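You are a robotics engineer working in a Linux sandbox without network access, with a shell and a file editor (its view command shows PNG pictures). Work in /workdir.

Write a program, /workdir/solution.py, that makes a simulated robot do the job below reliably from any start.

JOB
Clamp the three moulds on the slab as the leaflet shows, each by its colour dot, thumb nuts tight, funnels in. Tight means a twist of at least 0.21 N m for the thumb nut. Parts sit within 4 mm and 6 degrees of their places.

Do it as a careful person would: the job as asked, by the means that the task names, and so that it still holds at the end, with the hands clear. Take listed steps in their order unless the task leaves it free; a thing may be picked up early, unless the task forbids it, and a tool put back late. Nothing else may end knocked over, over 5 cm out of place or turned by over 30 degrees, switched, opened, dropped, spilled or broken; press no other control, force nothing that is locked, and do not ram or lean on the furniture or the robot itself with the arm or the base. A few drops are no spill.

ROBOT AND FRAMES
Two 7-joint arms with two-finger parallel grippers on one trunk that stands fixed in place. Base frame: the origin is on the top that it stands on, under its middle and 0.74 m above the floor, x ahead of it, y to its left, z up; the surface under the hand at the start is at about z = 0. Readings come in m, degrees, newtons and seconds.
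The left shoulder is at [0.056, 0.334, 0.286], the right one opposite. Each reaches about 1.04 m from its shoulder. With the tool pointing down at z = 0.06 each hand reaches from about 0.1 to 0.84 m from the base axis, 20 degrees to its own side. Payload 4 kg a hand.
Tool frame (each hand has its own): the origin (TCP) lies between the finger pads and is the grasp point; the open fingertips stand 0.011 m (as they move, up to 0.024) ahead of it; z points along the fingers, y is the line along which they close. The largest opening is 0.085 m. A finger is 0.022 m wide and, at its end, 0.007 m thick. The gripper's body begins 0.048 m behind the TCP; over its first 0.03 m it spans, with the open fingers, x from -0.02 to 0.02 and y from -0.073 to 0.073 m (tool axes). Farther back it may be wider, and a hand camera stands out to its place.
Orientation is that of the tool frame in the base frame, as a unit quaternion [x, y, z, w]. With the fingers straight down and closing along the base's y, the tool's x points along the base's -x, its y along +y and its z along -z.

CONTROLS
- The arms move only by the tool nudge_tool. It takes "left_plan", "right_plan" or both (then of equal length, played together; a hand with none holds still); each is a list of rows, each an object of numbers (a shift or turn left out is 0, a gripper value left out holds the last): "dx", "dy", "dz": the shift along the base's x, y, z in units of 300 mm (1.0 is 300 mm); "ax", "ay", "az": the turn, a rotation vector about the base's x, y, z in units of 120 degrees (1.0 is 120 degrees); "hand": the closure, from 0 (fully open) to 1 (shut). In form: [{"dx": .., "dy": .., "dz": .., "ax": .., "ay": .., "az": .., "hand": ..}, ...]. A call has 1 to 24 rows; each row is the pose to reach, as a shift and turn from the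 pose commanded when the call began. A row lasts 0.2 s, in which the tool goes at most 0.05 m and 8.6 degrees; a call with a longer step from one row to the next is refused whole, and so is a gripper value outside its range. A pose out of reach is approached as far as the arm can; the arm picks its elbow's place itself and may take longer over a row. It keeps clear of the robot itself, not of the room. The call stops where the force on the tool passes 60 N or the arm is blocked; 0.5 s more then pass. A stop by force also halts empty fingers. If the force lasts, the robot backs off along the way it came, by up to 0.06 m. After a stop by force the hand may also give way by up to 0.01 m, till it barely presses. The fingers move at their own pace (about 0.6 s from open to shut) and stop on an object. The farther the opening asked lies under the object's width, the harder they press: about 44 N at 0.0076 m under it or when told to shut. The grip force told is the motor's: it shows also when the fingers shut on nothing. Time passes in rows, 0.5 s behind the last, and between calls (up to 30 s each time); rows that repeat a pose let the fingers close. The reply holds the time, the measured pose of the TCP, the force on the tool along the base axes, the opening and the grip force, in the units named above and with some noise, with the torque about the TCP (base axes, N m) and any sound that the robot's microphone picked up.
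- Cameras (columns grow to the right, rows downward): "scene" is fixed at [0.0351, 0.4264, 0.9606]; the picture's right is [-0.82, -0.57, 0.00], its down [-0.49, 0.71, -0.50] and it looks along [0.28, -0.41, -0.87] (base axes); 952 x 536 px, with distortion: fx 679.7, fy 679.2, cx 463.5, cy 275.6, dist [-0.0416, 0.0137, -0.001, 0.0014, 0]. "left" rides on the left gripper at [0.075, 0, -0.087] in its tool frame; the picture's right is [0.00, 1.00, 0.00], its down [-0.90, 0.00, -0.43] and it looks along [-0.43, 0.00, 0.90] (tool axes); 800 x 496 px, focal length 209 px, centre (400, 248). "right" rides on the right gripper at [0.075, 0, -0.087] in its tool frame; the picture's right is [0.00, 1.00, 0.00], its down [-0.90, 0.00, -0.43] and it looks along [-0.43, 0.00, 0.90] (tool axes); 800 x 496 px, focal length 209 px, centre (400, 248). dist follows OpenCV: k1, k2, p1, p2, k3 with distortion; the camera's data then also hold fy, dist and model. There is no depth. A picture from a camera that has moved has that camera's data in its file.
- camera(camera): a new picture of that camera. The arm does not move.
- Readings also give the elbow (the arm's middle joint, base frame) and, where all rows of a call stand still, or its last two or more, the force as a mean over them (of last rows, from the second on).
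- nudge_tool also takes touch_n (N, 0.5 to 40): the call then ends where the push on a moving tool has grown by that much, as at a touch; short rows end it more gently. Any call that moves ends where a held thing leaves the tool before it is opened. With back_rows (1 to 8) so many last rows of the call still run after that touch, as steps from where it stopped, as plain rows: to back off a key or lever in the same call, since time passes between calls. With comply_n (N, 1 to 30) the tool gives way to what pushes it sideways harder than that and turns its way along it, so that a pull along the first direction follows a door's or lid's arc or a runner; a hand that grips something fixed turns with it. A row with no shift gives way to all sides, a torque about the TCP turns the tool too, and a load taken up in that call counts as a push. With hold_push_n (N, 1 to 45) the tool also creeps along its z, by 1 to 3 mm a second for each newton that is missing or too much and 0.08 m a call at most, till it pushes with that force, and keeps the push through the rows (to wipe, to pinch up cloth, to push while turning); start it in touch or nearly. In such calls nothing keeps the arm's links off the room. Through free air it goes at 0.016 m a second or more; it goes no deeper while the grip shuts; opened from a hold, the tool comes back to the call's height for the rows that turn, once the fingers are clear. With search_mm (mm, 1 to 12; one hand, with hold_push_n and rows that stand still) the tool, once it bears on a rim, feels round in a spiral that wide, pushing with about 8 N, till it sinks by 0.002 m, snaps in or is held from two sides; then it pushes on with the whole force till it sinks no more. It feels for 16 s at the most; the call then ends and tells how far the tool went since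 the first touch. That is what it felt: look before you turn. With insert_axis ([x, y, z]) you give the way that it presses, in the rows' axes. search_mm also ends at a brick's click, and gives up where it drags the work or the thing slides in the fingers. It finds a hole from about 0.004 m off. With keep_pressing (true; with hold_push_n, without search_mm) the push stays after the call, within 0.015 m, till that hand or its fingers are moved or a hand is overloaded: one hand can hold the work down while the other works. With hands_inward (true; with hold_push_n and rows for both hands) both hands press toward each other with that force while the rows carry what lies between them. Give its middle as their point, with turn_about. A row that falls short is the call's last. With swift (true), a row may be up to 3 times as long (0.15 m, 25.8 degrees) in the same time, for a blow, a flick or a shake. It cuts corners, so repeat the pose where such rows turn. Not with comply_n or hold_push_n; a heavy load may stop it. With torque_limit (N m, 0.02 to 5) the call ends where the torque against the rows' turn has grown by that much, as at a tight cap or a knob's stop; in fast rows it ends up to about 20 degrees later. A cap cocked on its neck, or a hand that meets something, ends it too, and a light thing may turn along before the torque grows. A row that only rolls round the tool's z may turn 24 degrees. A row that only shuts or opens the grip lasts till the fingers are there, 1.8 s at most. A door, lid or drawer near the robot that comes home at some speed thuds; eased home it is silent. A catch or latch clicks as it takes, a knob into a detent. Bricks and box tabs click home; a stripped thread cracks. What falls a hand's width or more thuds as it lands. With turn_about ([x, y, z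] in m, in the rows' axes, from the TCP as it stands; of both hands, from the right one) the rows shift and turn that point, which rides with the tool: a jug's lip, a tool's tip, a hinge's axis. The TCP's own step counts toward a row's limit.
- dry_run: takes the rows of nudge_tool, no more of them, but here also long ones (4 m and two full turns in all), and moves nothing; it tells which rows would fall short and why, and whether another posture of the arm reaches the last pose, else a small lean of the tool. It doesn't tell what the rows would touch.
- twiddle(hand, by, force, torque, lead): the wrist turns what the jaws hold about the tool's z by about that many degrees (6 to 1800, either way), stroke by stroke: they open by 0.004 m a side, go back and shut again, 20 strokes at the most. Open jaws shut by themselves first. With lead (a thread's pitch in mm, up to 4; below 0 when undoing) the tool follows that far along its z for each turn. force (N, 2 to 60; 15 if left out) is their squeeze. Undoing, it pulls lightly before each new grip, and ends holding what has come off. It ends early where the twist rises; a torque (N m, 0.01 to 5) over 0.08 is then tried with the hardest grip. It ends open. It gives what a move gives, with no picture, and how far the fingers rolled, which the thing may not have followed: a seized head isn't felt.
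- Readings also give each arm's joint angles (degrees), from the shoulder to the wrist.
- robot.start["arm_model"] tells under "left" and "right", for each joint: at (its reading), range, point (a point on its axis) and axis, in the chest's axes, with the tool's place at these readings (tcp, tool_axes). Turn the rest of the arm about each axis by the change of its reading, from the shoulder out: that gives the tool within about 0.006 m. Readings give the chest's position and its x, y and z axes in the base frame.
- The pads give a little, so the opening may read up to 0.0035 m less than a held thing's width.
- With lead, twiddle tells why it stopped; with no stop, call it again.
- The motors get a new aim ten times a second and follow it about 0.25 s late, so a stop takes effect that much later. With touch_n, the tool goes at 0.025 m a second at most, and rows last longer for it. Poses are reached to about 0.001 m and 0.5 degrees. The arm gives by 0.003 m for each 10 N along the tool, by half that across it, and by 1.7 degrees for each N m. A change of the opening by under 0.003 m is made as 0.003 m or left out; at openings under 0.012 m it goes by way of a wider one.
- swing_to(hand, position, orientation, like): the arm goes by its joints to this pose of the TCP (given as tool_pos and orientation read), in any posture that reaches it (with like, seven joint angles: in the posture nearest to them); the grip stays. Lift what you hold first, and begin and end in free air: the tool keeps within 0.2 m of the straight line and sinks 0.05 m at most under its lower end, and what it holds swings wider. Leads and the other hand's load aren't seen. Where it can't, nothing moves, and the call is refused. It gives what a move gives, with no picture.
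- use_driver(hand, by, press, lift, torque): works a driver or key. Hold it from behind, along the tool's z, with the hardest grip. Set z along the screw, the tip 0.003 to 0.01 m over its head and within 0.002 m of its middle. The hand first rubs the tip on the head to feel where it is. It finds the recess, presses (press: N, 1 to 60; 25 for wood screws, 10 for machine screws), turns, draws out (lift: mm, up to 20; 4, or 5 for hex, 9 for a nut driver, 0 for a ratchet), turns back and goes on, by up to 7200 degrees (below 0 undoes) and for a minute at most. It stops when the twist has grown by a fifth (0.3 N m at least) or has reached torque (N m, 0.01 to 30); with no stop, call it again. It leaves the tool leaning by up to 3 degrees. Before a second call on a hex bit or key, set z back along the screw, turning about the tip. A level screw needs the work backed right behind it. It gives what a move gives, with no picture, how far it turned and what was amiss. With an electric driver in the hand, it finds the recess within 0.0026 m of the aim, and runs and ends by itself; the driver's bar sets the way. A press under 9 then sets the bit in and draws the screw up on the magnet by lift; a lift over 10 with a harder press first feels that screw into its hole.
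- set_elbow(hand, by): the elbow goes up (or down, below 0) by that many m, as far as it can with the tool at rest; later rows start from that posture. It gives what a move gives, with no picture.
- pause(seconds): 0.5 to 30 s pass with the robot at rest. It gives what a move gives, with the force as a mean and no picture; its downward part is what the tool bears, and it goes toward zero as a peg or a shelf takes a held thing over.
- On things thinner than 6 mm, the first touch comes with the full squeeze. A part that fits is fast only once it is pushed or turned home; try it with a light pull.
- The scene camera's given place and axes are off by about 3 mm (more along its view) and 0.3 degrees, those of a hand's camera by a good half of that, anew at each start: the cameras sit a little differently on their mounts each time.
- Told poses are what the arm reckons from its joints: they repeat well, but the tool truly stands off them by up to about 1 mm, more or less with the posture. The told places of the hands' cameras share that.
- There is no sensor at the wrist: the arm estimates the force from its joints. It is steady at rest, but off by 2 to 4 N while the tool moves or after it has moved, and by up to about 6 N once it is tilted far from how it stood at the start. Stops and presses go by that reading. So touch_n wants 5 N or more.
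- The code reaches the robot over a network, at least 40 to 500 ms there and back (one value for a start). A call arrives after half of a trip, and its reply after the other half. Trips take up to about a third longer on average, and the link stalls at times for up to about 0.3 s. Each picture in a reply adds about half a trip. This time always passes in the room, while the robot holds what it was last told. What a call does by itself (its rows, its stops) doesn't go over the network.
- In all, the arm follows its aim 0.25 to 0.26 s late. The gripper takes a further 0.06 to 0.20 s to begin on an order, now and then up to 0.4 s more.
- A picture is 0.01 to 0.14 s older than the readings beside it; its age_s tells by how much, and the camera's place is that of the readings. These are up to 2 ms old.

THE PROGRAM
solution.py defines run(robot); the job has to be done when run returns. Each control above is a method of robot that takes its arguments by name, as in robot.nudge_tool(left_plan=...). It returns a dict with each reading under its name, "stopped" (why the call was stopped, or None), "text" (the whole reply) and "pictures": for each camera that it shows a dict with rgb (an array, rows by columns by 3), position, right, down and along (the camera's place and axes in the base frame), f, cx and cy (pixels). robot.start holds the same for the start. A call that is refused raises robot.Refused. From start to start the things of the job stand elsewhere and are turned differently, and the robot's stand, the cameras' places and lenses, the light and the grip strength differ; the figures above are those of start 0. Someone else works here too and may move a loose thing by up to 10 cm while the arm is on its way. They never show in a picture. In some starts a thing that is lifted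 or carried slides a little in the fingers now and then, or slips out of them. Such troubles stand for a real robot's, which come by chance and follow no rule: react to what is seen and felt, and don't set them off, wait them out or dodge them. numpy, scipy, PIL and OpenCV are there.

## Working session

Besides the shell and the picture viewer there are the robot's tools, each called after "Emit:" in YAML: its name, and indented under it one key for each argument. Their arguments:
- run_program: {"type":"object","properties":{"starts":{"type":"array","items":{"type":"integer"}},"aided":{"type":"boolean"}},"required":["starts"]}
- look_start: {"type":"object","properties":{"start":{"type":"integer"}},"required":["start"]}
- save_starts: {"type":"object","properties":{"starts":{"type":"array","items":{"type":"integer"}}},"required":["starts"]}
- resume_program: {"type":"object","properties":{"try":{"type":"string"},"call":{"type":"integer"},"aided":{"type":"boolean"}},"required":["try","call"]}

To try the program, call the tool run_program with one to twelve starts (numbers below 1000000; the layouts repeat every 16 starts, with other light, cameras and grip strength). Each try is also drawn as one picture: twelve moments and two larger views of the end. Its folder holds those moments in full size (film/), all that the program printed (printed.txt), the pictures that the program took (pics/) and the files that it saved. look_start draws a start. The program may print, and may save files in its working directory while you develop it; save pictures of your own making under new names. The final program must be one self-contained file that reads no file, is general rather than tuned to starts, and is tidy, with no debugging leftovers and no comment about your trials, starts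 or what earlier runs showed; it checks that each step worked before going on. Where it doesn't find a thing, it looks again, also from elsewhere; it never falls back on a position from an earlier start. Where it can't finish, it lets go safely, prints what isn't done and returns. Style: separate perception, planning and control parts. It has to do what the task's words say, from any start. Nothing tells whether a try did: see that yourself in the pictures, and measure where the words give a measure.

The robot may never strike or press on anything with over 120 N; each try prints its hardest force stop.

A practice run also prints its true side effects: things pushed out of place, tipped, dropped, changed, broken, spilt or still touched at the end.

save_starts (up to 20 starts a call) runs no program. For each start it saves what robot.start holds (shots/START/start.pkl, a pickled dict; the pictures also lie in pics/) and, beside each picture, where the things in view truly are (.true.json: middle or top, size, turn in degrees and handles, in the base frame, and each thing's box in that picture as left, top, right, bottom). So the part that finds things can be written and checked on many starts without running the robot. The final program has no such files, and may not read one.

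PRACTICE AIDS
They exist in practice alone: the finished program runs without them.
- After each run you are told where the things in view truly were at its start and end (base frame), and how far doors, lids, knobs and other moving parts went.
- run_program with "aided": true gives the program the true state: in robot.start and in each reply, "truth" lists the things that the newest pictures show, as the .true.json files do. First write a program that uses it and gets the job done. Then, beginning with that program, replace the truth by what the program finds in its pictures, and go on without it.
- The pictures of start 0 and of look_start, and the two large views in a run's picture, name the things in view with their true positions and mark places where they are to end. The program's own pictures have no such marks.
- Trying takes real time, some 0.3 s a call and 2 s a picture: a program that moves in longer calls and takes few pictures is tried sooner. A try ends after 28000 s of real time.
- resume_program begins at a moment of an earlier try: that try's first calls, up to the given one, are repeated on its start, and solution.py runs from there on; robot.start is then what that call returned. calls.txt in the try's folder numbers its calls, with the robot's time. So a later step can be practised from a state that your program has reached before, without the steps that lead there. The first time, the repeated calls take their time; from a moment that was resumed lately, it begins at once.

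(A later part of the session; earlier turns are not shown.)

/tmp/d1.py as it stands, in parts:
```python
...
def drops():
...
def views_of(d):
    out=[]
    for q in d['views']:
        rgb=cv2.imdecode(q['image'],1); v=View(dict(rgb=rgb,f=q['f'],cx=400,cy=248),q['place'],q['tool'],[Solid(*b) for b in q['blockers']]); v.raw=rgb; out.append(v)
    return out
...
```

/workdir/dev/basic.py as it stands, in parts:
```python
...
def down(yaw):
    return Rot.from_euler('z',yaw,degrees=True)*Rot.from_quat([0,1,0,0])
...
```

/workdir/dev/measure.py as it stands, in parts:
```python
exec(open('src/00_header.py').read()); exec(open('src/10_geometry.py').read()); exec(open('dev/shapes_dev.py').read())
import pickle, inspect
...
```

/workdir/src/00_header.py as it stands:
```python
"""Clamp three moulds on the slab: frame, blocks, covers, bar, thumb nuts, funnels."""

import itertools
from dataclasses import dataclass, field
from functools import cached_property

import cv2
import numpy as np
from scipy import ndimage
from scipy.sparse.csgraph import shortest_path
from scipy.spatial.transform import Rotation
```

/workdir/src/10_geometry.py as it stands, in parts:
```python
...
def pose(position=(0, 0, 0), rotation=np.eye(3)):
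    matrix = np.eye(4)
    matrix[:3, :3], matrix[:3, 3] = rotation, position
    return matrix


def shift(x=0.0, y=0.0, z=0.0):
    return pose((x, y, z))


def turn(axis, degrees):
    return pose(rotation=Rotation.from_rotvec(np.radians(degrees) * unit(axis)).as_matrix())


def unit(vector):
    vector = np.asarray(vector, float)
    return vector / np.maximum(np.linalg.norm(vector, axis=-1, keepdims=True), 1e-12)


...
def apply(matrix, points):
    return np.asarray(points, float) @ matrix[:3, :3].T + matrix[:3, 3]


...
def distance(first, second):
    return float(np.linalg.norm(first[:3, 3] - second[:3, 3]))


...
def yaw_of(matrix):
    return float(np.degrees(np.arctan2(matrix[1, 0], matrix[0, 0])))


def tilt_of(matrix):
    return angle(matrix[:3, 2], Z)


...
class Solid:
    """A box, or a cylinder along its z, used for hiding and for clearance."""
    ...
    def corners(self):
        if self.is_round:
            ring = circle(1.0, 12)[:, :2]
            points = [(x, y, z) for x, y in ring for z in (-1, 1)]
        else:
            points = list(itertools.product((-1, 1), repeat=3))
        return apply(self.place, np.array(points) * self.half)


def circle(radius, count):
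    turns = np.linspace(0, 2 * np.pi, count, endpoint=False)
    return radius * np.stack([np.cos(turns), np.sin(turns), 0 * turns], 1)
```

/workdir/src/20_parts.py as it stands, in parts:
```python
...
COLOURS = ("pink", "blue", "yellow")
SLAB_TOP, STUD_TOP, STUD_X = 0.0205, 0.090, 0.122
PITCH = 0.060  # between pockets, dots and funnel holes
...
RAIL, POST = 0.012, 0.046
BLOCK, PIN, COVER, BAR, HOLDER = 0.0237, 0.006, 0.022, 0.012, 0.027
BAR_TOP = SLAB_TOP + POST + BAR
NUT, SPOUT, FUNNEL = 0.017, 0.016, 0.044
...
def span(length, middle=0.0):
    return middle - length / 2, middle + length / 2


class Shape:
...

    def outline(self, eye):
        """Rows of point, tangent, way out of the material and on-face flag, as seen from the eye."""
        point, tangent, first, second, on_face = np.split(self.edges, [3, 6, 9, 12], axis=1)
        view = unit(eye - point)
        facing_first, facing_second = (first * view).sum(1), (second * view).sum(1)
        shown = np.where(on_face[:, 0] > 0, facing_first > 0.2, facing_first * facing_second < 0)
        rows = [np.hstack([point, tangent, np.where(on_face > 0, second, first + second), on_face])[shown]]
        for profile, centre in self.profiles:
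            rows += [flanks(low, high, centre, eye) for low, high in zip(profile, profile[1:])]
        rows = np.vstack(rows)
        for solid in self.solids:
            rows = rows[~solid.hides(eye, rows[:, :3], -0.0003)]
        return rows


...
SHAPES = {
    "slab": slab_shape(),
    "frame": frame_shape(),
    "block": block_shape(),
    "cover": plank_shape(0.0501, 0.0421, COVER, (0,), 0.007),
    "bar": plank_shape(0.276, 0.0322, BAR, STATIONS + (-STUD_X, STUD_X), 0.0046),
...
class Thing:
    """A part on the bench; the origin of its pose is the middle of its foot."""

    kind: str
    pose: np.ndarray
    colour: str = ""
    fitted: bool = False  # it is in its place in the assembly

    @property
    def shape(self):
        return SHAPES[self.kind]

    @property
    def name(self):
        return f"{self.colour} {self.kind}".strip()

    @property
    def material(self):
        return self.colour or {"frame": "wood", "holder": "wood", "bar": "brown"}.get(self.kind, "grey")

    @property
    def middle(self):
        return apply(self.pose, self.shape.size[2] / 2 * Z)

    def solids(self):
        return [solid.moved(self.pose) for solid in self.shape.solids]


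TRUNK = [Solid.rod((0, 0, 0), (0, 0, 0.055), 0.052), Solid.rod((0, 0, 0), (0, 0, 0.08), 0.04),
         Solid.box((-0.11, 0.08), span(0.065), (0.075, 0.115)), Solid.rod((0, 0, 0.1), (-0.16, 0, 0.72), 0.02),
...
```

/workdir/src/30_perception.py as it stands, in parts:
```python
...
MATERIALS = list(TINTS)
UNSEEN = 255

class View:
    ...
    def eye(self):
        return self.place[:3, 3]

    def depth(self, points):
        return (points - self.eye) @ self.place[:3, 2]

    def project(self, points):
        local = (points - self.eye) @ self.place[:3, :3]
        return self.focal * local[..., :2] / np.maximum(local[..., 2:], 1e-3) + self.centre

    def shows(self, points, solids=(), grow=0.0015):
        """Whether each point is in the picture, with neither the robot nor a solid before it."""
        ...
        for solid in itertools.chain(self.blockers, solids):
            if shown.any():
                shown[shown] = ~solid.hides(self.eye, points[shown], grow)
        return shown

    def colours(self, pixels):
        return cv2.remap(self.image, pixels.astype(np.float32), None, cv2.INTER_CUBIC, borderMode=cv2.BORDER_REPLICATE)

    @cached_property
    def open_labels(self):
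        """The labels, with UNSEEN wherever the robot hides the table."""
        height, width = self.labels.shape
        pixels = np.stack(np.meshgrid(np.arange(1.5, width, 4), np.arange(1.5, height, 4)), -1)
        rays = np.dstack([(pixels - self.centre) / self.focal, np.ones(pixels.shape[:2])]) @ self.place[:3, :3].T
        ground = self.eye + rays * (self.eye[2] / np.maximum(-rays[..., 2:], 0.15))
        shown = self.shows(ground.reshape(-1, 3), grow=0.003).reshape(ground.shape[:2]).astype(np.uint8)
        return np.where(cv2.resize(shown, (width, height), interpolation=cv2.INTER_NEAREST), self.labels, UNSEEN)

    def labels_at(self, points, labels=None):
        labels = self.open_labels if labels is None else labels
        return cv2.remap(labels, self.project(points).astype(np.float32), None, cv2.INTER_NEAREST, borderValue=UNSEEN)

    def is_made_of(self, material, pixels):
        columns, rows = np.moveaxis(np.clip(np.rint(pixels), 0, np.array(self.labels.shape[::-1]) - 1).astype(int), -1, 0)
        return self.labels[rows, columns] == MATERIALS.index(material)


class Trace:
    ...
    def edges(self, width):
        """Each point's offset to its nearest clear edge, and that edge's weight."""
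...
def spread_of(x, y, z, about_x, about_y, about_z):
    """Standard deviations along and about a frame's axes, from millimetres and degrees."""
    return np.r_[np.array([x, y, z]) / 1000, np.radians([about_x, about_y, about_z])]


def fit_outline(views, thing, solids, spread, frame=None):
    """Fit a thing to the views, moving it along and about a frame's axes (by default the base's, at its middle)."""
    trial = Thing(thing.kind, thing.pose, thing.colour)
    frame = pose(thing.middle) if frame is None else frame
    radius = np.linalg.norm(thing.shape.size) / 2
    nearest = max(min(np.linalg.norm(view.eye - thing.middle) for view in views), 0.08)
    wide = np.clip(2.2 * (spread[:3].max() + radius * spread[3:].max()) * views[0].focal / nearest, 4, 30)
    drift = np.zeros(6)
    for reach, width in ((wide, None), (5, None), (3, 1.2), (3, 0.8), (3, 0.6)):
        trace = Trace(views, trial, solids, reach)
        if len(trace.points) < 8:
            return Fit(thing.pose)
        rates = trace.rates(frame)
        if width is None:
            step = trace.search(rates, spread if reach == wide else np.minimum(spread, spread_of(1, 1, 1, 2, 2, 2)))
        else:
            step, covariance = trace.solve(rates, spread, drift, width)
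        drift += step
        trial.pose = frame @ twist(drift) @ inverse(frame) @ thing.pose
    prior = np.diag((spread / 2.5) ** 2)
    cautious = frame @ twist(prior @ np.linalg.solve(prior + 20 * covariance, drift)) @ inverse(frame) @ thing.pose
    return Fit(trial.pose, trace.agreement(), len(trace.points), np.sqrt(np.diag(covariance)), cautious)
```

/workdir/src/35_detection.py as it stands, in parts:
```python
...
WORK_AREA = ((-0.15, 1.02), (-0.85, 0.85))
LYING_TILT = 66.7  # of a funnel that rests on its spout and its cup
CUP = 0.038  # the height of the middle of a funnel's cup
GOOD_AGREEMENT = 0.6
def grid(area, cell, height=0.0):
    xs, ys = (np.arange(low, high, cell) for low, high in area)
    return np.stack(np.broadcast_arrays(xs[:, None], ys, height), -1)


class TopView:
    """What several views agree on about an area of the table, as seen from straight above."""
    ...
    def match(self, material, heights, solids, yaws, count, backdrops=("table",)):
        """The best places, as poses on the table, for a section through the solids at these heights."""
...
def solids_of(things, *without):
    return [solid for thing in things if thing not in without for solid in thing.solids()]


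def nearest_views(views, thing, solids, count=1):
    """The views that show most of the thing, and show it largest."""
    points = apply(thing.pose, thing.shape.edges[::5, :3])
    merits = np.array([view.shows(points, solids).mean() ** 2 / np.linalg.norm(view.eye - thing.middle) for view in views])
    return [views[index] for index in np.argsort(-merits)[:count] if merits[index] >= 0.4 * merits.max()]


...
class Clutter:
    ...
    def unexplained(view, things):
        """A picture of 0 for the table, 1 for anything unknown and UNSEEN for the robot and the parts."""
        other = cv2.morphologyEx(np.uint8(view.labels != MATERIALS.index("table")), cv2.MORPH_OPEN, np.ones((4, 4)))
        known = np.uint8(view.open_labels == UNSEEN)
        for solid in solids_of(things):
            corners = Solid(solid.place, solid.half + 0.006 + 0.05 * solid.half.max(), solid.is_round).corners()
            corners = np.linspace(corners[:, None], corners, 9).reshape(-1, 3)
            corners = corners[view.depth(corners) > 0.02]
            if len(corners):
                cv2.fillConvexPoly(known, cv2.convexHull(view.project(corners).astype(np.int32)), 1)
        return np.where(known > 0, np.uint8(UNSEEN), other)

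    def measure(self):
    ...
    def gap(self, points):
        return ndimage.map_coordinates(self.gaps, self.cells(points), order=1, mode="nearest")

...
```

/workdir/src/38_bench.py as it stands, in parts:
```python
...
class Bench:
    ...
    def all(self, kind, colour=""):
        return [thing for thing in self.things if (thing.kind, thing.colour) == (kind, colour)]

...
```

View /tmp/a.png

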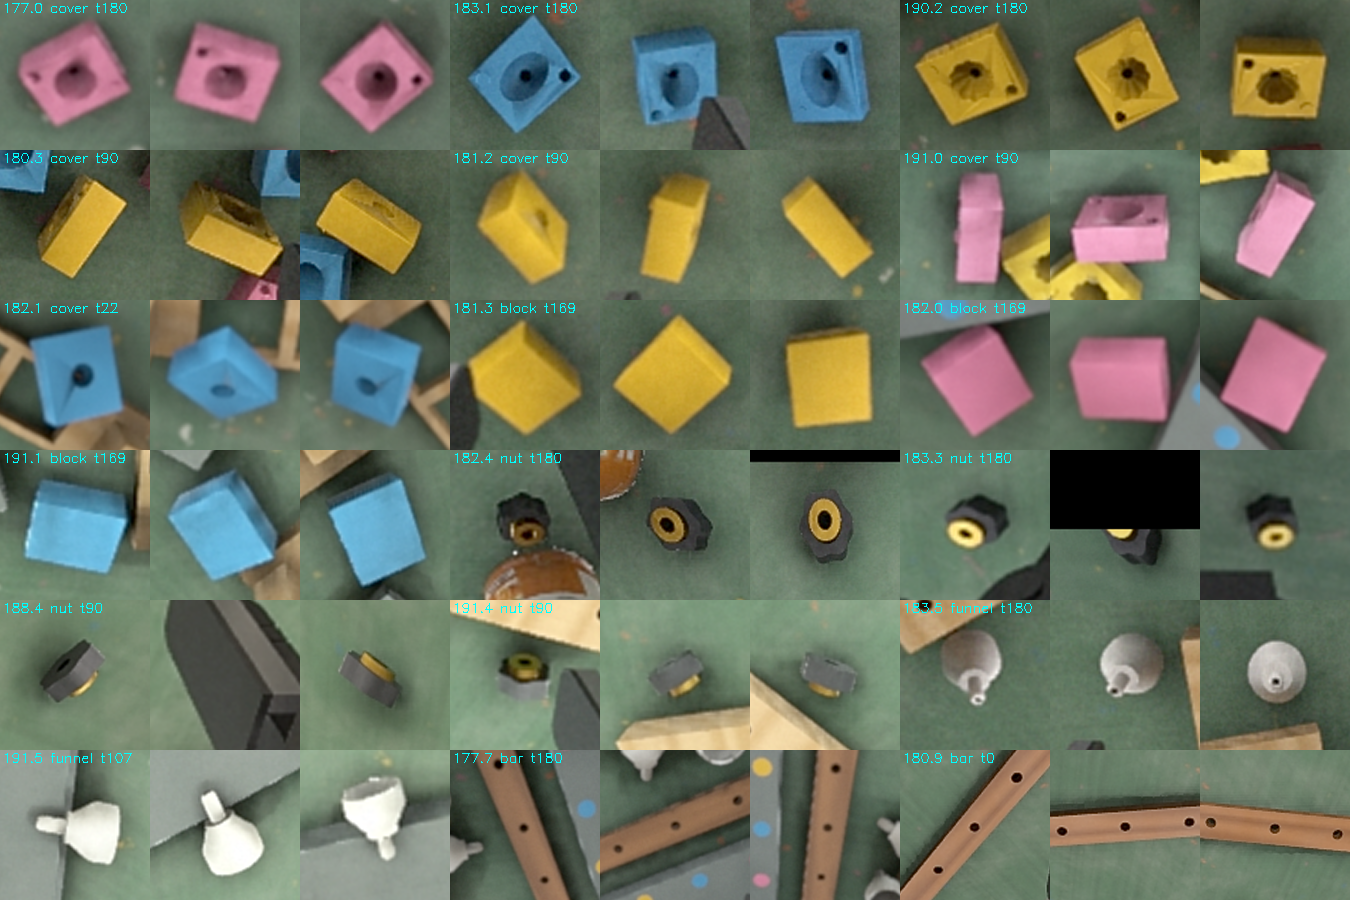

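```bash
cd /workdir; python3 - <<'EOF'
def sub(path, old, new):
    s=open(path).read(); assert s.count(old)==1,(path,old,s.count(old)); open(path,'w').write(s.replace(old,new))
sub('src/00_header.py','from dataclasses import dataclass, field','import copy\nfrom dataclasses import dataclass, field, replace')
sub('src/00_header.py','import itertools\nimport copy','import copy\nimport itertools')
sub('src/10_geometry.py','''def circle(radius, count):''','''    def surface(self, spacing):
        """Rows of a point on the surface and its outward normal, which is as long as its patch is large."""
        def cuts(half):
            count = int(np.clip(round(2 * half / spacing), 1, 24))
            return (2 * np.arange(count) + 1 - count) * half / count

        rows = []
        if self.is_round:
            (radius, _, half), ring = self.half, circle(1.0, 14)
            for z in cuts(half):
                rows.append(np.hstack([radius * ring + z * Z, ring * 4 * np.pi * radius * half / len(cuts(half)) / 14]))
            for side, share in itertools.product((-1, 1), (0.5, 0.87)):
                rows.append(np.hstack([share * radius * ring + side * half * Z, np.tile(side * np.pi * radius ** 2 / 28 * Z, (14, 1))]))
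        for axis, side in itertools.product(range(3), () if self.is_round else (-1, 1)):
            lines = [[side * half] if index == axis else cuts(half) for index, half in enumerate(self.half)]
            points = np.array(list(itertools.product(*lines)))
            area = 4 * self.half.prod() / self.half[axis] / len(points)
            rows.append(np.hstack([points, np.tile(side * area * np.eye(3)[axis], (len(points), 1))]))
        rows = np.vstack(rows)
        return np.hstack([apply(self.place, rows[:, :3]), rows[:, 3:] @ self.place[:3, :3].T])


def circle(radius, count):''')
s=open('src/10_geometry.py').read().replace("self.half)\n\n\n    def surface","self.half)\n\n    def surface"); open('src/10_geometry.py','w').write(s)

sub('src/20_parts.py','SLAB_TOP, STUD_TOP, STUD_X = 0.0205, 0.090, 0.122','SLAB_TOP, FRAME_FOOT, STUD_TOP, STUD_X = 0.0203, 0.022, 0.090, 0.122')
sub('src/20_parts.py','BAR_TOP = SLAB_TOP + POST + BAR','BAR_TOP = FRAME_FOOT + POST + BAR')
sub('src/20_parts.py','''    def outline(self, eye):''','''    @cached_property
    def surface(self):
        """Patches of the outer surface, as Solid.surface gives them."""
        rows = np.vstack([solid.surface(0.007) for solid in self.solids])
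        just_outside = rows[:, :3] + 0.0005 * unit(rows[:, 3:])
        return rows[np.min([solid.gap(just_outside) for solid in self.solids], 0) > 0]

    @cached_property
    def corners(self):
        return np.vstack([solid.corners() for solid in self.solids])

    def squeezed(self, axis, width):
        """The shape of a soft part that is pressed to a width along one of its axes."""
        scale, shape = np.where(np.arange(3) == axis, width / self.size, 1), copy.copy(self)
        shape.edges = np.hstack([self.edges[:, :3] * scale, self.edges[:, 3:]])
        shape.solids = [Solid(self.solids[0].place, self.solids[0].half * scale)] + self.solids[1:]
        return shape

    def outline(self, eye):''')
sub('src/20_parts.py','''    fitted: bool = False  # it is in its place in the assembly

    @property
    def shape(self):
        return SHAPES[self.kind]
''','''    fitted: bool = False  # it is in its place in the assembly
    pressed: Shape | None = None  # its shape while the fingers deform it

    @property
    def shape(self):
        return self.pressed or SHAPES[self.kind]
''')
sub('src/20_parts.py','''TRUNK = [''','''ROUND, SOFT = ("nut", "funnel"), ("block", "cover")
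LYING_TILT = 65.5  # of a funnel that rests on its spout and its cup
# The turns that give each part's stable ways to lie: upright, on a side, upside down.
RESTS = {kind: [np.eye(4)] for kind in SHAPES}
RESTS.update(dict.fromkeys(SOFT, [np.eye(4), turn(X, 90), turn(Y, 90), turn(X, 180)]))
RESTS.update(bar=[np.eye(4), turn(X, 90)], nut=[np.eye(4), turn(Y, 90), turn(Y, 180)],
             funnel=[np.eye(4), turn(Y, LYING_TILT), turn(Y, 180)])


def resting(kind, rotation):
    """The pose of a part that is turned so and rests on the table with its middle over the origin."""
    shape = SHAPES[kind]
    place = rotation @ shift(z=-shape.size[2] / 2)
    return shift(z=-apply(place, shape.corners)[:, 2].min()) @ place


TRUNK = [''')
sub('src/35_detection.py','LYING_TILT = 66.7  # of a funnel that rests on its spout and its cup\n','')
sub('src/30_perception.py','trial = Thing(thing.kind, thing.pose, thing.colour)','trial = replace(thing)')
EOF
cat > src/36_fallen.py <<'EOF'
class FallenFinder:
    """Finds one part that may lie any way up, on the table or on other parts, from its silhouettes."""

    def __init__(self, views, area, known, kind, colour):
        self.views, self.area, self.known = views, area, known
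        self.thing = Thing(kind, np.eye(4), colour)
        self.signs = [self.sign_map(view) for view in views]

    def sign_map(self, view):
        """A picture that is 1 where the part may show, below 0 where it does not and 0 where that cannot be told."""
        labels = view.open_labels
        own = labels == MATERIALS.index(self.thing.material)
        if self.thing.kind == "nut":
            own |= np.isin(labels, BRASS) & (cv2.dilate(np.uint8(own), np.ones((9, 9))) > 0)
        signs = np.where(own, 1.0, np.where(labels == MATERIALS.index("table"), -1.0, -0.4))
        for thing in sorted(self.known, key=lambda thing: thing.kind != "slab"):
            region = region_of(view, thing.solids(), 0.003) & own
            if thing.kind == "slab" and self.thing.material == "grey" and region.any():
                shade = np.log(view.image.mean(2) + 4)
                contrast = (shade - np.median(shade[region])) * (1 if self.thing.kind == "funnel" else -1)
                inner = region_of(view, thing.solids()[:1], -0.002) & ~region_of(view, thing.solids()[1:], 0.003)
                signs[region] = np.where(contrast > 0.3, inner, -0.4)[region]
            elif thing.material == self.thing.material or thing.kind == "leaflet":
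                signs[region] = -0.1
        return cv2.GaussianBlur(np.float32(np.where(labels == UNSEEN, 0, signs)), (0, 0), 0.8)

    def sample(self, view, signs, points):
        pixels = np.where(view.depth(points)[..., None] > 0.03, view.project(points), -9).astype(np.float32)
        return cv2.remap(signs, pixels, None, cv2.INTER_LINEAR)

    def spots(self):
        """The likeliest places for the part, as poses at its middle."""
        if self.thing.shape.size[0] > 0.1:
            top = TopView(self.views, self.area)
            return [shift(z=height) @ place for height in (0.008, 0.025)
                    for place in top.match(self.thing.material, (height,), self.thing.shape.solids, range(0, 180, 4), 2)]
        points = np.stack([grid(self.area, 0.004, height) for height in np.arange(0.012, 0.11, 0.01)], 2)
        votes = np.array([self.sample(view, signs, points.reshape(len(points), -1, 3)) for view, signs in zip(self.views, self.signs)])
        votes = (votes.sum(0) / (np.abs(votes).sum(0) + 1)).reshape(points.shape[:3])
        votes = ndimage.uniform_filter(votes, (5, 5, 1)) - 1.5 * points[..., 2]
        best, levels = votes.max(2), votes.argmax(2)
        peaks = np.argwhere((best == ndimage.maximum_filter(best, 15)) & (best > 0.1))
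        return [pose(points[i, j, levels[i, j]]) for i, j in sorted(peaks, key=lambda peak: -best[tuple(peak)])[:4]]

    def coverage(self, middles, rotations):
        """For each pose, the share of the part's usual silhouette that lies on its own pixels, less that beside them."""
        shape, matrices = self.thing.shape, rotations.as_matrix().transpose(0, 2, 1)
        points = (shape.surface[:, :3] - shape.size[2] / 2 * Z) @ matrices + middles[:, None]
        patches = shape.surface[:, 3:] @ matrices
        total = 0
        for view, signs in zip(self.views, self.signs):
            facing = np.maximum((patches * unit(view.eye - middles)[:, None]).sum(2), 0)
            total += (facing * self.sample(view, signs, points)).sum(1)
        usual = np.linalg.norm(shape.surface[:, 3:], axis=1).sum() / 4
        return total / len(self.views) / usual - 30 * np.maximum(-0.001 - points[..., 2].min(1), 0) - 2 * middles[:, 2]

    def settle(self, spot, rest):
        """The pose near a spot and a way to lie that covers the part's pixels best."""
        random, shape = np.random.default_rng(0), self.thing.shape
        is_long = shape.size[0] > 0.1
        yaws = Rotation.from_euler("z", yaw_of(spot) + random.uniform(-1, 1, (600, 1)) * (3 if is_long else 180), degrees=True)
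        rotations, middles = yaws * Rotation.from_matrix(rest[:3, :3]), np.tile(spot[:3, 3], (600, 1))
        for scale in (1, 0.7, 0.5, 0.4, 0.3, 0.2, 0.15, 0.1):
            turns = random.normal(0, scale, (600, 3)) * np.radians((18, 3, 2) if is_long else (15, 15, 15))
            rotations = rotations * Rotation.from_rotvec(turns)
            middles = middles + random.normal(0, 0.006 * scale, (600, 3))
            best = np.argsort(-self.coverage(middles, rotations))[:20].repeat(30)
            rotations, middles = rotations[best], middles[best]
        return pose(middles[0], rotations[0].as_matrix()) @ shift(z=-shape.size[2] / 2)

    def judge(self, place):
        """Fit a rough pose to the edges; returns a merit and the thing."""
        thing = replace(self.thing, pose=place)
        solids = solids_of([other for other in self.known if distance(other.pose, place) < 0.3])
        turns = (6, 1, 1) if thing.shape.size[0] > 0.1 else (6, 6, 15 if thing.kind == "nut" else 6)
        for _ in range(2):
            fit = fit_outline(self.views, thing, solids, spread_of(2.5, 2.5, 2.5, *turns), thing.pose @ shift(z=thing.shape.size[2] / 2))
            thing.pose = fit.pose
        coverage = self.coverage(thing.middle[None], Rotation.from_matrix(thing.pose[None, :3, :3]))[0]
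        if fit.points < 25 or fit.agreement < GOOD_AGREEMENT or coverage < 0.15:
            return 0.0, thing
        return fit.agreement + coverage, thing

    def find(self):
        rests = RESTS[self.thing.kind][:3]
        results = [self.judge(self.settle(spot, rest)) for spot in self.spots() for rest in rests]
        self.results = results
        merit, thing = max(results, key=lambda result: result[0], default=(0.0, None))
        return right_way_up(self.views, thing) if merit else None


def right_way_up(views, thing):
    """Turn a part whose outline is the same both ways up so that it agrees with the look of its faces."""
    height = {"block": BLOCK, "nut": NUT + 0.0048}.get(thing.kind, thing.shape.size[2])
    flipped = replace(thing, pose=thing.pose @ shift(z=height) @ turn(X, 180))
    if thing.kind == "bar":
        return min((thing, flipped), key=lambda option: tilt_of(option.pose))
    if thing.kind == "nut":
        return max((thing, flipped), key=lambda option: brass_share(views, option) + 0.15 * (tilt_of(option.pose) < 45))
    if thing.kind in SOFT:
        hollow_on_top = hollowness(views, thing) - hollowness(views, flipped) > 0
        return thing if hollow_on_top == (thing.kind == "block") else flipped
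    return thing


def brass_share(views, nut):
    """How much of the brass boss under a nut shows where it should."""
    ring = circle(1.0, 16)
    points = apply(nut.pose, np.vstack([0.006 * ring - 0.0005 * Z, 0.0085 * ring + 0.002 * Z]))
    shown = [view.labels_at(points[None])[0][view.shows(points, nut.solids(), 0.0)] for view in views]
    return np.isin(np.concatenate(shown), BRASS).sum() / (sum(map(len, shown)) + 8)


def hollowness(views, thing):
    """Above zero if the top of a mould half looks hollowed out, below zero if it looks flat, zero if it is unseen."""
    height = BLOCK if thing.kind == "block" else COVER
    radii = (0.0, 0.004, 0.008, 0.011) if thing.kind == "block" else (0.0095, 0.011)
    inner, outer = (apply(thing.pose, np.vstack([circle(radius, 24) for radius in rings]) + height * Z) for rings in (radii, (0.017,)))
    total = 0.0
    for view in views:
        facing = unit(view.eye - inner[0]) @ thing.pose[:3, 2]
        if facing > 0.15 and view.shows(outer).all():
            shades = [np.log(view.colours(view.project(points)[None])[0].mean(1).clip(0) + 4) for points in (inner, outer)]
            unevenness = np.sqrt(((shades[0] - np.median(shades[1])) ** 2).mean())
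            thing.dbg = getattr(thing, "dbg", []) + [(round(facing, 2), round(float(unevenness), 2))]
            total += facing ** 2 * np.log(unevenness / 0.11)
    return total


EOF
python3 - <<'EOF'
def sub(path, old, new):
    s=open(path).read(); assert s.count(old)==1,(path,old,s.count(old)); open(path,'w').write(s.replace(old,new))
sub('/workdir/src/30_perception.py','UNSEEN = 255','BRASS = [MATERIALS.index(name) for name in ("yellow", "wood")]\nUNSEEN = 255')
sub('/workdir/src/35_detection.py','''        known = np.uint8(view.open_labels == UNSEEN)
        for solid in solids_of(things):
            corners = Solid(solid.place, solid.half + 0.006 + 0.05 * solid.half.max(), solid.is_round).corners()
            corners = np.linspace(corners[:, None], corners, 9).reshape(-1, 3)
            corners = corners[view.depth(corners) > 0.02]
            if len(corners):
                cv2.fillConvexPoly(known, cv2.convexHull(view.project(corners).astype(np.int32)), 1)
        return np.where(known > 0, np.uint8(UNSEEN), other)
''','''        known = (view.open_labels == UNSEEN) | region_of(view, solids_of(things), 0.006, 0.05)
        return np.where(known, np.uint8(UNSEEN), other)
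''')
sub('/workdir/src/35_detection.py','''def nearest_views(''','''def region_of(view, solids, margin, share=0.0):
    """The pixels that some solids cover, each grown by a margin and by a share of its size."""
    region = np.zeros(view.labels.shape, np.uint8)
    for solid in solids:
        corners = Solid(solid.place, solid.half + margin + share * solid.half.max(), solid.is_round).corners()
        corners = np.linspace(corners[:, None], corners, 9).reshape(-1, 3)
        corners = corners[view.depth(corners) > 0.02]
        if len(corners):
            cv2.fillConvexPoly(region, cv2.convexHull(np.rint(view.project(corners)).astype(np.int32)), 1)
    return region > 0


def nearest_views(''')
EOF
cat > /tmp/d3.py <<'EOF'
import sys
__name__='x'
exec(open('/tmp/d1.py').read())
part=int(sys.argv[1]); only=sys.argv[2:]
for n,d in enumerate(drops()):
    key='%s.%d'%(d['run'],d['i'])
    if n%2!=part or (only and key not in only and d['kind'] not in only): continue
    V=views_of(d); t0=time.time()
    # earlier dropped parts are not in the known list: add them as rough obstacles
    known=list(d['known'])
    T=d['truth']; T=T['things'] if isinstance(T,dict) else T
    for t in T:
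        k=t['name'].split()[-1]; c=t['name'].split()[0] if k in SOFT else ''
        if k in SHAPES and t is not d['true'] and not any(o.kind==k and np.linalg.norm(o.middle[:2]-t['centre'][:2])<0.015 for o in known):
            known.append(Thing(k,pose(t['centre'])@turn(Z,t['yaw'])@turn(Y,t['tilt'] if k in ROUND else 0)@shift(z=-SHAPES[k].size[2]/2),c))
    F=FallenFinder(V,[span(0.6,m) for m in d['place'][:2]],known,d['kind'],d['colour']); r=F.find(); t=d['true']
    if r is None: print(key,d['kind'],'NONE t%d'%t['tilt'],[round(m,2) for m,_ in F.results]); continue
    mid=apply(r.pose,t['size'][2]/2*Z); e=np.linalg.norm(mid-t['centre'])*1e3; te=tilt_of(r.pose)-t['tilt']
    if d['kind']=='bar' and t['tilt']>100: te=180-t['tilt']-tilt_of(r.pose)
    print(key,d['kind'],'t%d'%t['tilt'],'err %.0f %.0f'%(e,te),'BAD' if e>5 or abs(te)>10 else '','%.0fs'%(time.time()-t0),sorted([round(float(m),2) for m,_ in F.results if m],reverse=True)[:3],str(getattr(r,'dbg','')).replace('np.float64',''))
EOF
cat > /tmp/two.sh <<'EOF'
s=$1; shift; (OMP_NUM_THREADS=1 OPENBLAS_NUM_THREADS=1 python3 $s 0 "$@" > /tmp/o0.txt 2>&1 &  OMP_NUM_THREADS=1 OPENBLAS_NUM_THREADS=1 python3 $s 1 "$@" > /tmp/o1.txt 2>&1; wait); cat /tmp/o0.txt /tmp/o1.txt
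EOF
bash /tmp/two.sh /tmp/d3.py | sort -k2,2 -k1,1
```

```text
  scores.append(cv2.filter2D(filled, -1, 0.6 * inside / inside.sum(), borderType=cv2.BORDER_CONSTANT)
  scores.append(cv2.filter2D(filled, -1, 0.6 * inside / inside.sum(), borderType=cv2.BORDER_CONSTANT)
/workdir/src/35_detection.py:49: RuntimeWarning: invalid value encountered in divide
/workdir/src/35_detection.py:49: RuntimeWarning: invalid value encountered in divide
/workdir/src/35_detection.py:50: RuntimeWarning: invalid value encountered in divide
/workdir/src/35_detection.py:50: RuntimeWarning: invalid value encountered in divide
177.7 bar t180 err 2 -1  2s [2.18, 2.13] 
180.9 bar t0 err 2 1  2s [2.23, 2.23] 
181.9 bar t0 err 0 7  2s [2.16, 2.14] 
182.9 bar t0 err 1 2  2s [2.13, 2.05] 
183.8 bar t90 err 1 -1  2s [1.57, 1.55] 
188.8 bar t0 err 2 3  2s [2.11, 2.1] 
190.7 bar t62 err 1 -1  2s [1.71, 1.71] 
177.1 block t0 err 2 3  4s [1.95, 1.94, 1.94] [((0.77), 0.7), ((0.93), 0.79), ((0.77), 0.84)]
177.2 block t0 err 2 3  3s [1.89, 1.75, 1.74] [((1.0), 1.03), ((0.92), 1.15), ((0.7), 1.28)]
180.1 block t0 err 1 1  4s [2.02, 2.02, 2.01] [((0.84), 0.6), ((0.92), 0.67), ((0.92), 0.99)]
180.2 block t0 err 2 1  4s [1.99, 1.99, 1.99] [((0.8), 0.48), ((0.88), 0.85), ((0.96), 0.79)]
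181.1 block t0 err 1 3  4s [2.01, 2.01, 2.01] [((0.97), 0.89), ((0.89), 1.06), ((0.87), 0.51)]
181.3 block t169 err 1 1  4s [2.03, 2.03, 2.02] 
182.0 block t169 err 3 0  4s [1.95, 1.93, 1.93] 
182.3 block t0 err 1 1  4s [2.06, 2.06, 2.05] [((0.84), 0.74), ((0.9), 0.54), ((0.93), 0.98)]
188.2 block t0 err 2 1  4s [2.04, 2.04, 2.04] [((0.82), 0.51), ((0.92), 0.6), ((0.92), 1.02)]
190.0 block t0 err 1 3  4s [1.97, 1.97, 1.97] [((0.88), 1.03), ((0.82), 0.89), ((0.95), 0.64)]
190.1 block t0 err 1 1  4s [1.96, 1.96, 1.95] [((0.85), 0.74), ((0.93), 0.83), ((0.91), 1.04)]
191.1 block t169 err 2 0  4s [1.93, 1.93, 1.93] 
191.2 block t0 err 2 2  4s [1.95, 1.95, 1.95] [((0.95), 1.37), ((0.83), 0.91), ((0.95), 1.1)]
177.0 cover t180 err 2 -1  3s [2.11, 2.11, 2.09] 
177.3 cover t0 err 2 179 BAD 3s [1.97, 1.96, 1.96] 
180.0 cover t0 err 2 1  3s [2.12, 2.12, 2.12] [((0.91), 0.09), ((0.79), 0.08), ((0.86), 0.09)]
180.3 cover t90 err 1 0  1s [1.63, 1.04] [((0.33), 0.07)]
181.0 cover t0 err 1 1  3s [2.0, 2.0, 1.99] [((0.99), 0.07), ((0.81), 0.1), ((0.93), 0.08)]
181.2 cover t90 err 1 -1  1s [1.71, 1.71, 1.32] [((0.42), 0.07)]
182.1 cover t22 err 0 1  1s [2.03, 2.03, 1.58] [((0.94), 0.1), ((0.53), 0.05), ((0.62), 0.07)]
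182.2 cover t0 err 0 2  3s [2.11, 2.11, 2.11] [((0.85), 0.1), ((0.92), 0.12), ((0.83), 0.09)]
183.0 cover t0 err 1 178 BAD 1s [1.83, 1.82, 1.82] 
183.1 cover t180 err 1 -1  2s [1.92, 1.92, 1.91] 
183.2 cover t0 err 1 179 BAD 1s [2.04, 2.03] 
188.0 cover t0 err 2 1  3s [1.91, 1.91, 1.9] [((0.62), 0.04), ((0.91), 0.02), ((0.75), 0.02)]
188.1 cover t0 err 2 179 BAD 1s [1.88, 1.87, 1.85] 
190.2 cover t180 err 1 -2  1s [2.06, 2.05, 2.0] 
191.0 cover t90 err 2 -0  1s [1.7, 1.27] 
191.3 cover t180 err 2 -1  1s [1.93, 1.86, 1.64] 
  + cv2.filter2D(bare, -1, 0.4 * around / around.sum(), borderType=cv2.BORDER_CONSTANT))
  + cv2.filter2D(bare, -1, 0.4 * around / around.sum(), borderType=cv2.BORDER_CONSTANT))
177.6 frame t0 err 2 0  5s [1.79, 1.79] 
180.8 frame t0 err 1 0  5s [1.79, 1.78] 
181.8 frame t26 err 1 0  5s [1.93, 1.93] 
182.8 frame t6 err 1 1  4s [1.67, 1.66, 1.66] 
183.7 frame t0 err 1 0  3s [1.83, 1.83] 
188.7 frame t0 err 1 0  5s [1.86, 1.84] 
190.6 frame t0 err 1 0  4s [1.85, 1.84] 
191.7 frame t7 err 1 0  4s [1.72, 1.72] 
180.6 funnel t65 err 43 -1 BAD 3s [1.47, 1.4, 1.4] 
180.7 funnel t65 err 1 -2  3s [1.54, 1.53, 1.1] 
181.6 funnel t65 err 1 -3  3s [1.73, 1.71] 
181.7 funnel t65 err 1 -0  3s [1.98, 1.97, 1.66] 
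182.6 funnel t65 err 1 2  3s [1.54, 1.16, 1.09] 
182.7 funnel t65 err 2 -1  3s [1.88, 1.87, 1.59] 
183.5 funnel t180 err 1 -1  3s [1.89, 1.14, 1.14] 
183.6 funnel t180 err 1 -3  3s [1.33] 
188.5 funnel t65 err 1 2  2s [0.99, 0.99] 
188.6 funnel t180 err 1 -2  3s [1.41, 0.95, 0.91] 
190.5 funnel t87 err 5 -20 BAD 3s [1.64, 1.62] 
191.5 funnel t107 err 21 -65 BAD 3s [1.37, 1.29] 
191.6 funnel t65 err 2 1  3s [1.84, 1.42] 
177.4 nut t0 err 3 34 BAD 2s [1.17, 1.06, 1.02] 
177.5 nut t0 err 2 3  2s [1.27, 1.12, 1.03] 
180.4 nut t0 err 2 3  2s [1.94, 1.77, 1.74] 
180.5 nut t0 err 1 2  2s [1.94, 1.93, 1.7] 
181.4 nut t0 err 2 12 BAD 2s [1.71, 1.69, 1.61] 
181.5 nut t0 err 1 7  2s [1.51, 1.44, 1.19] 
182.4 nut t180 err 2 -1  2s [1.5, 1.39, 1.27] 
182.5 nut t0 err 345 14 BAD 2s [1.0, 0.98] 
183.3 nut t180 err 404 -48 BAD 2s [1.18, 1.13, 1.1] 
183.4 nut t0 err 1 2  2s [1.89, 1.76, 1.69] 
188.3 nut t0 err 2 7  1s [1.93, 1.85, 1.67] 
188.4 nut t90 err 2 1  2s [1.24, 0.9] 
190.3 nut t0 err 1 1  2s [2.04, 2.04, 1.9] 
190.4 nut t0 err 1 3  2s [1.99, 1.75, 1.73] 
191.4 nut t90 err 2 1  2s [1.53, 1.39] 
```

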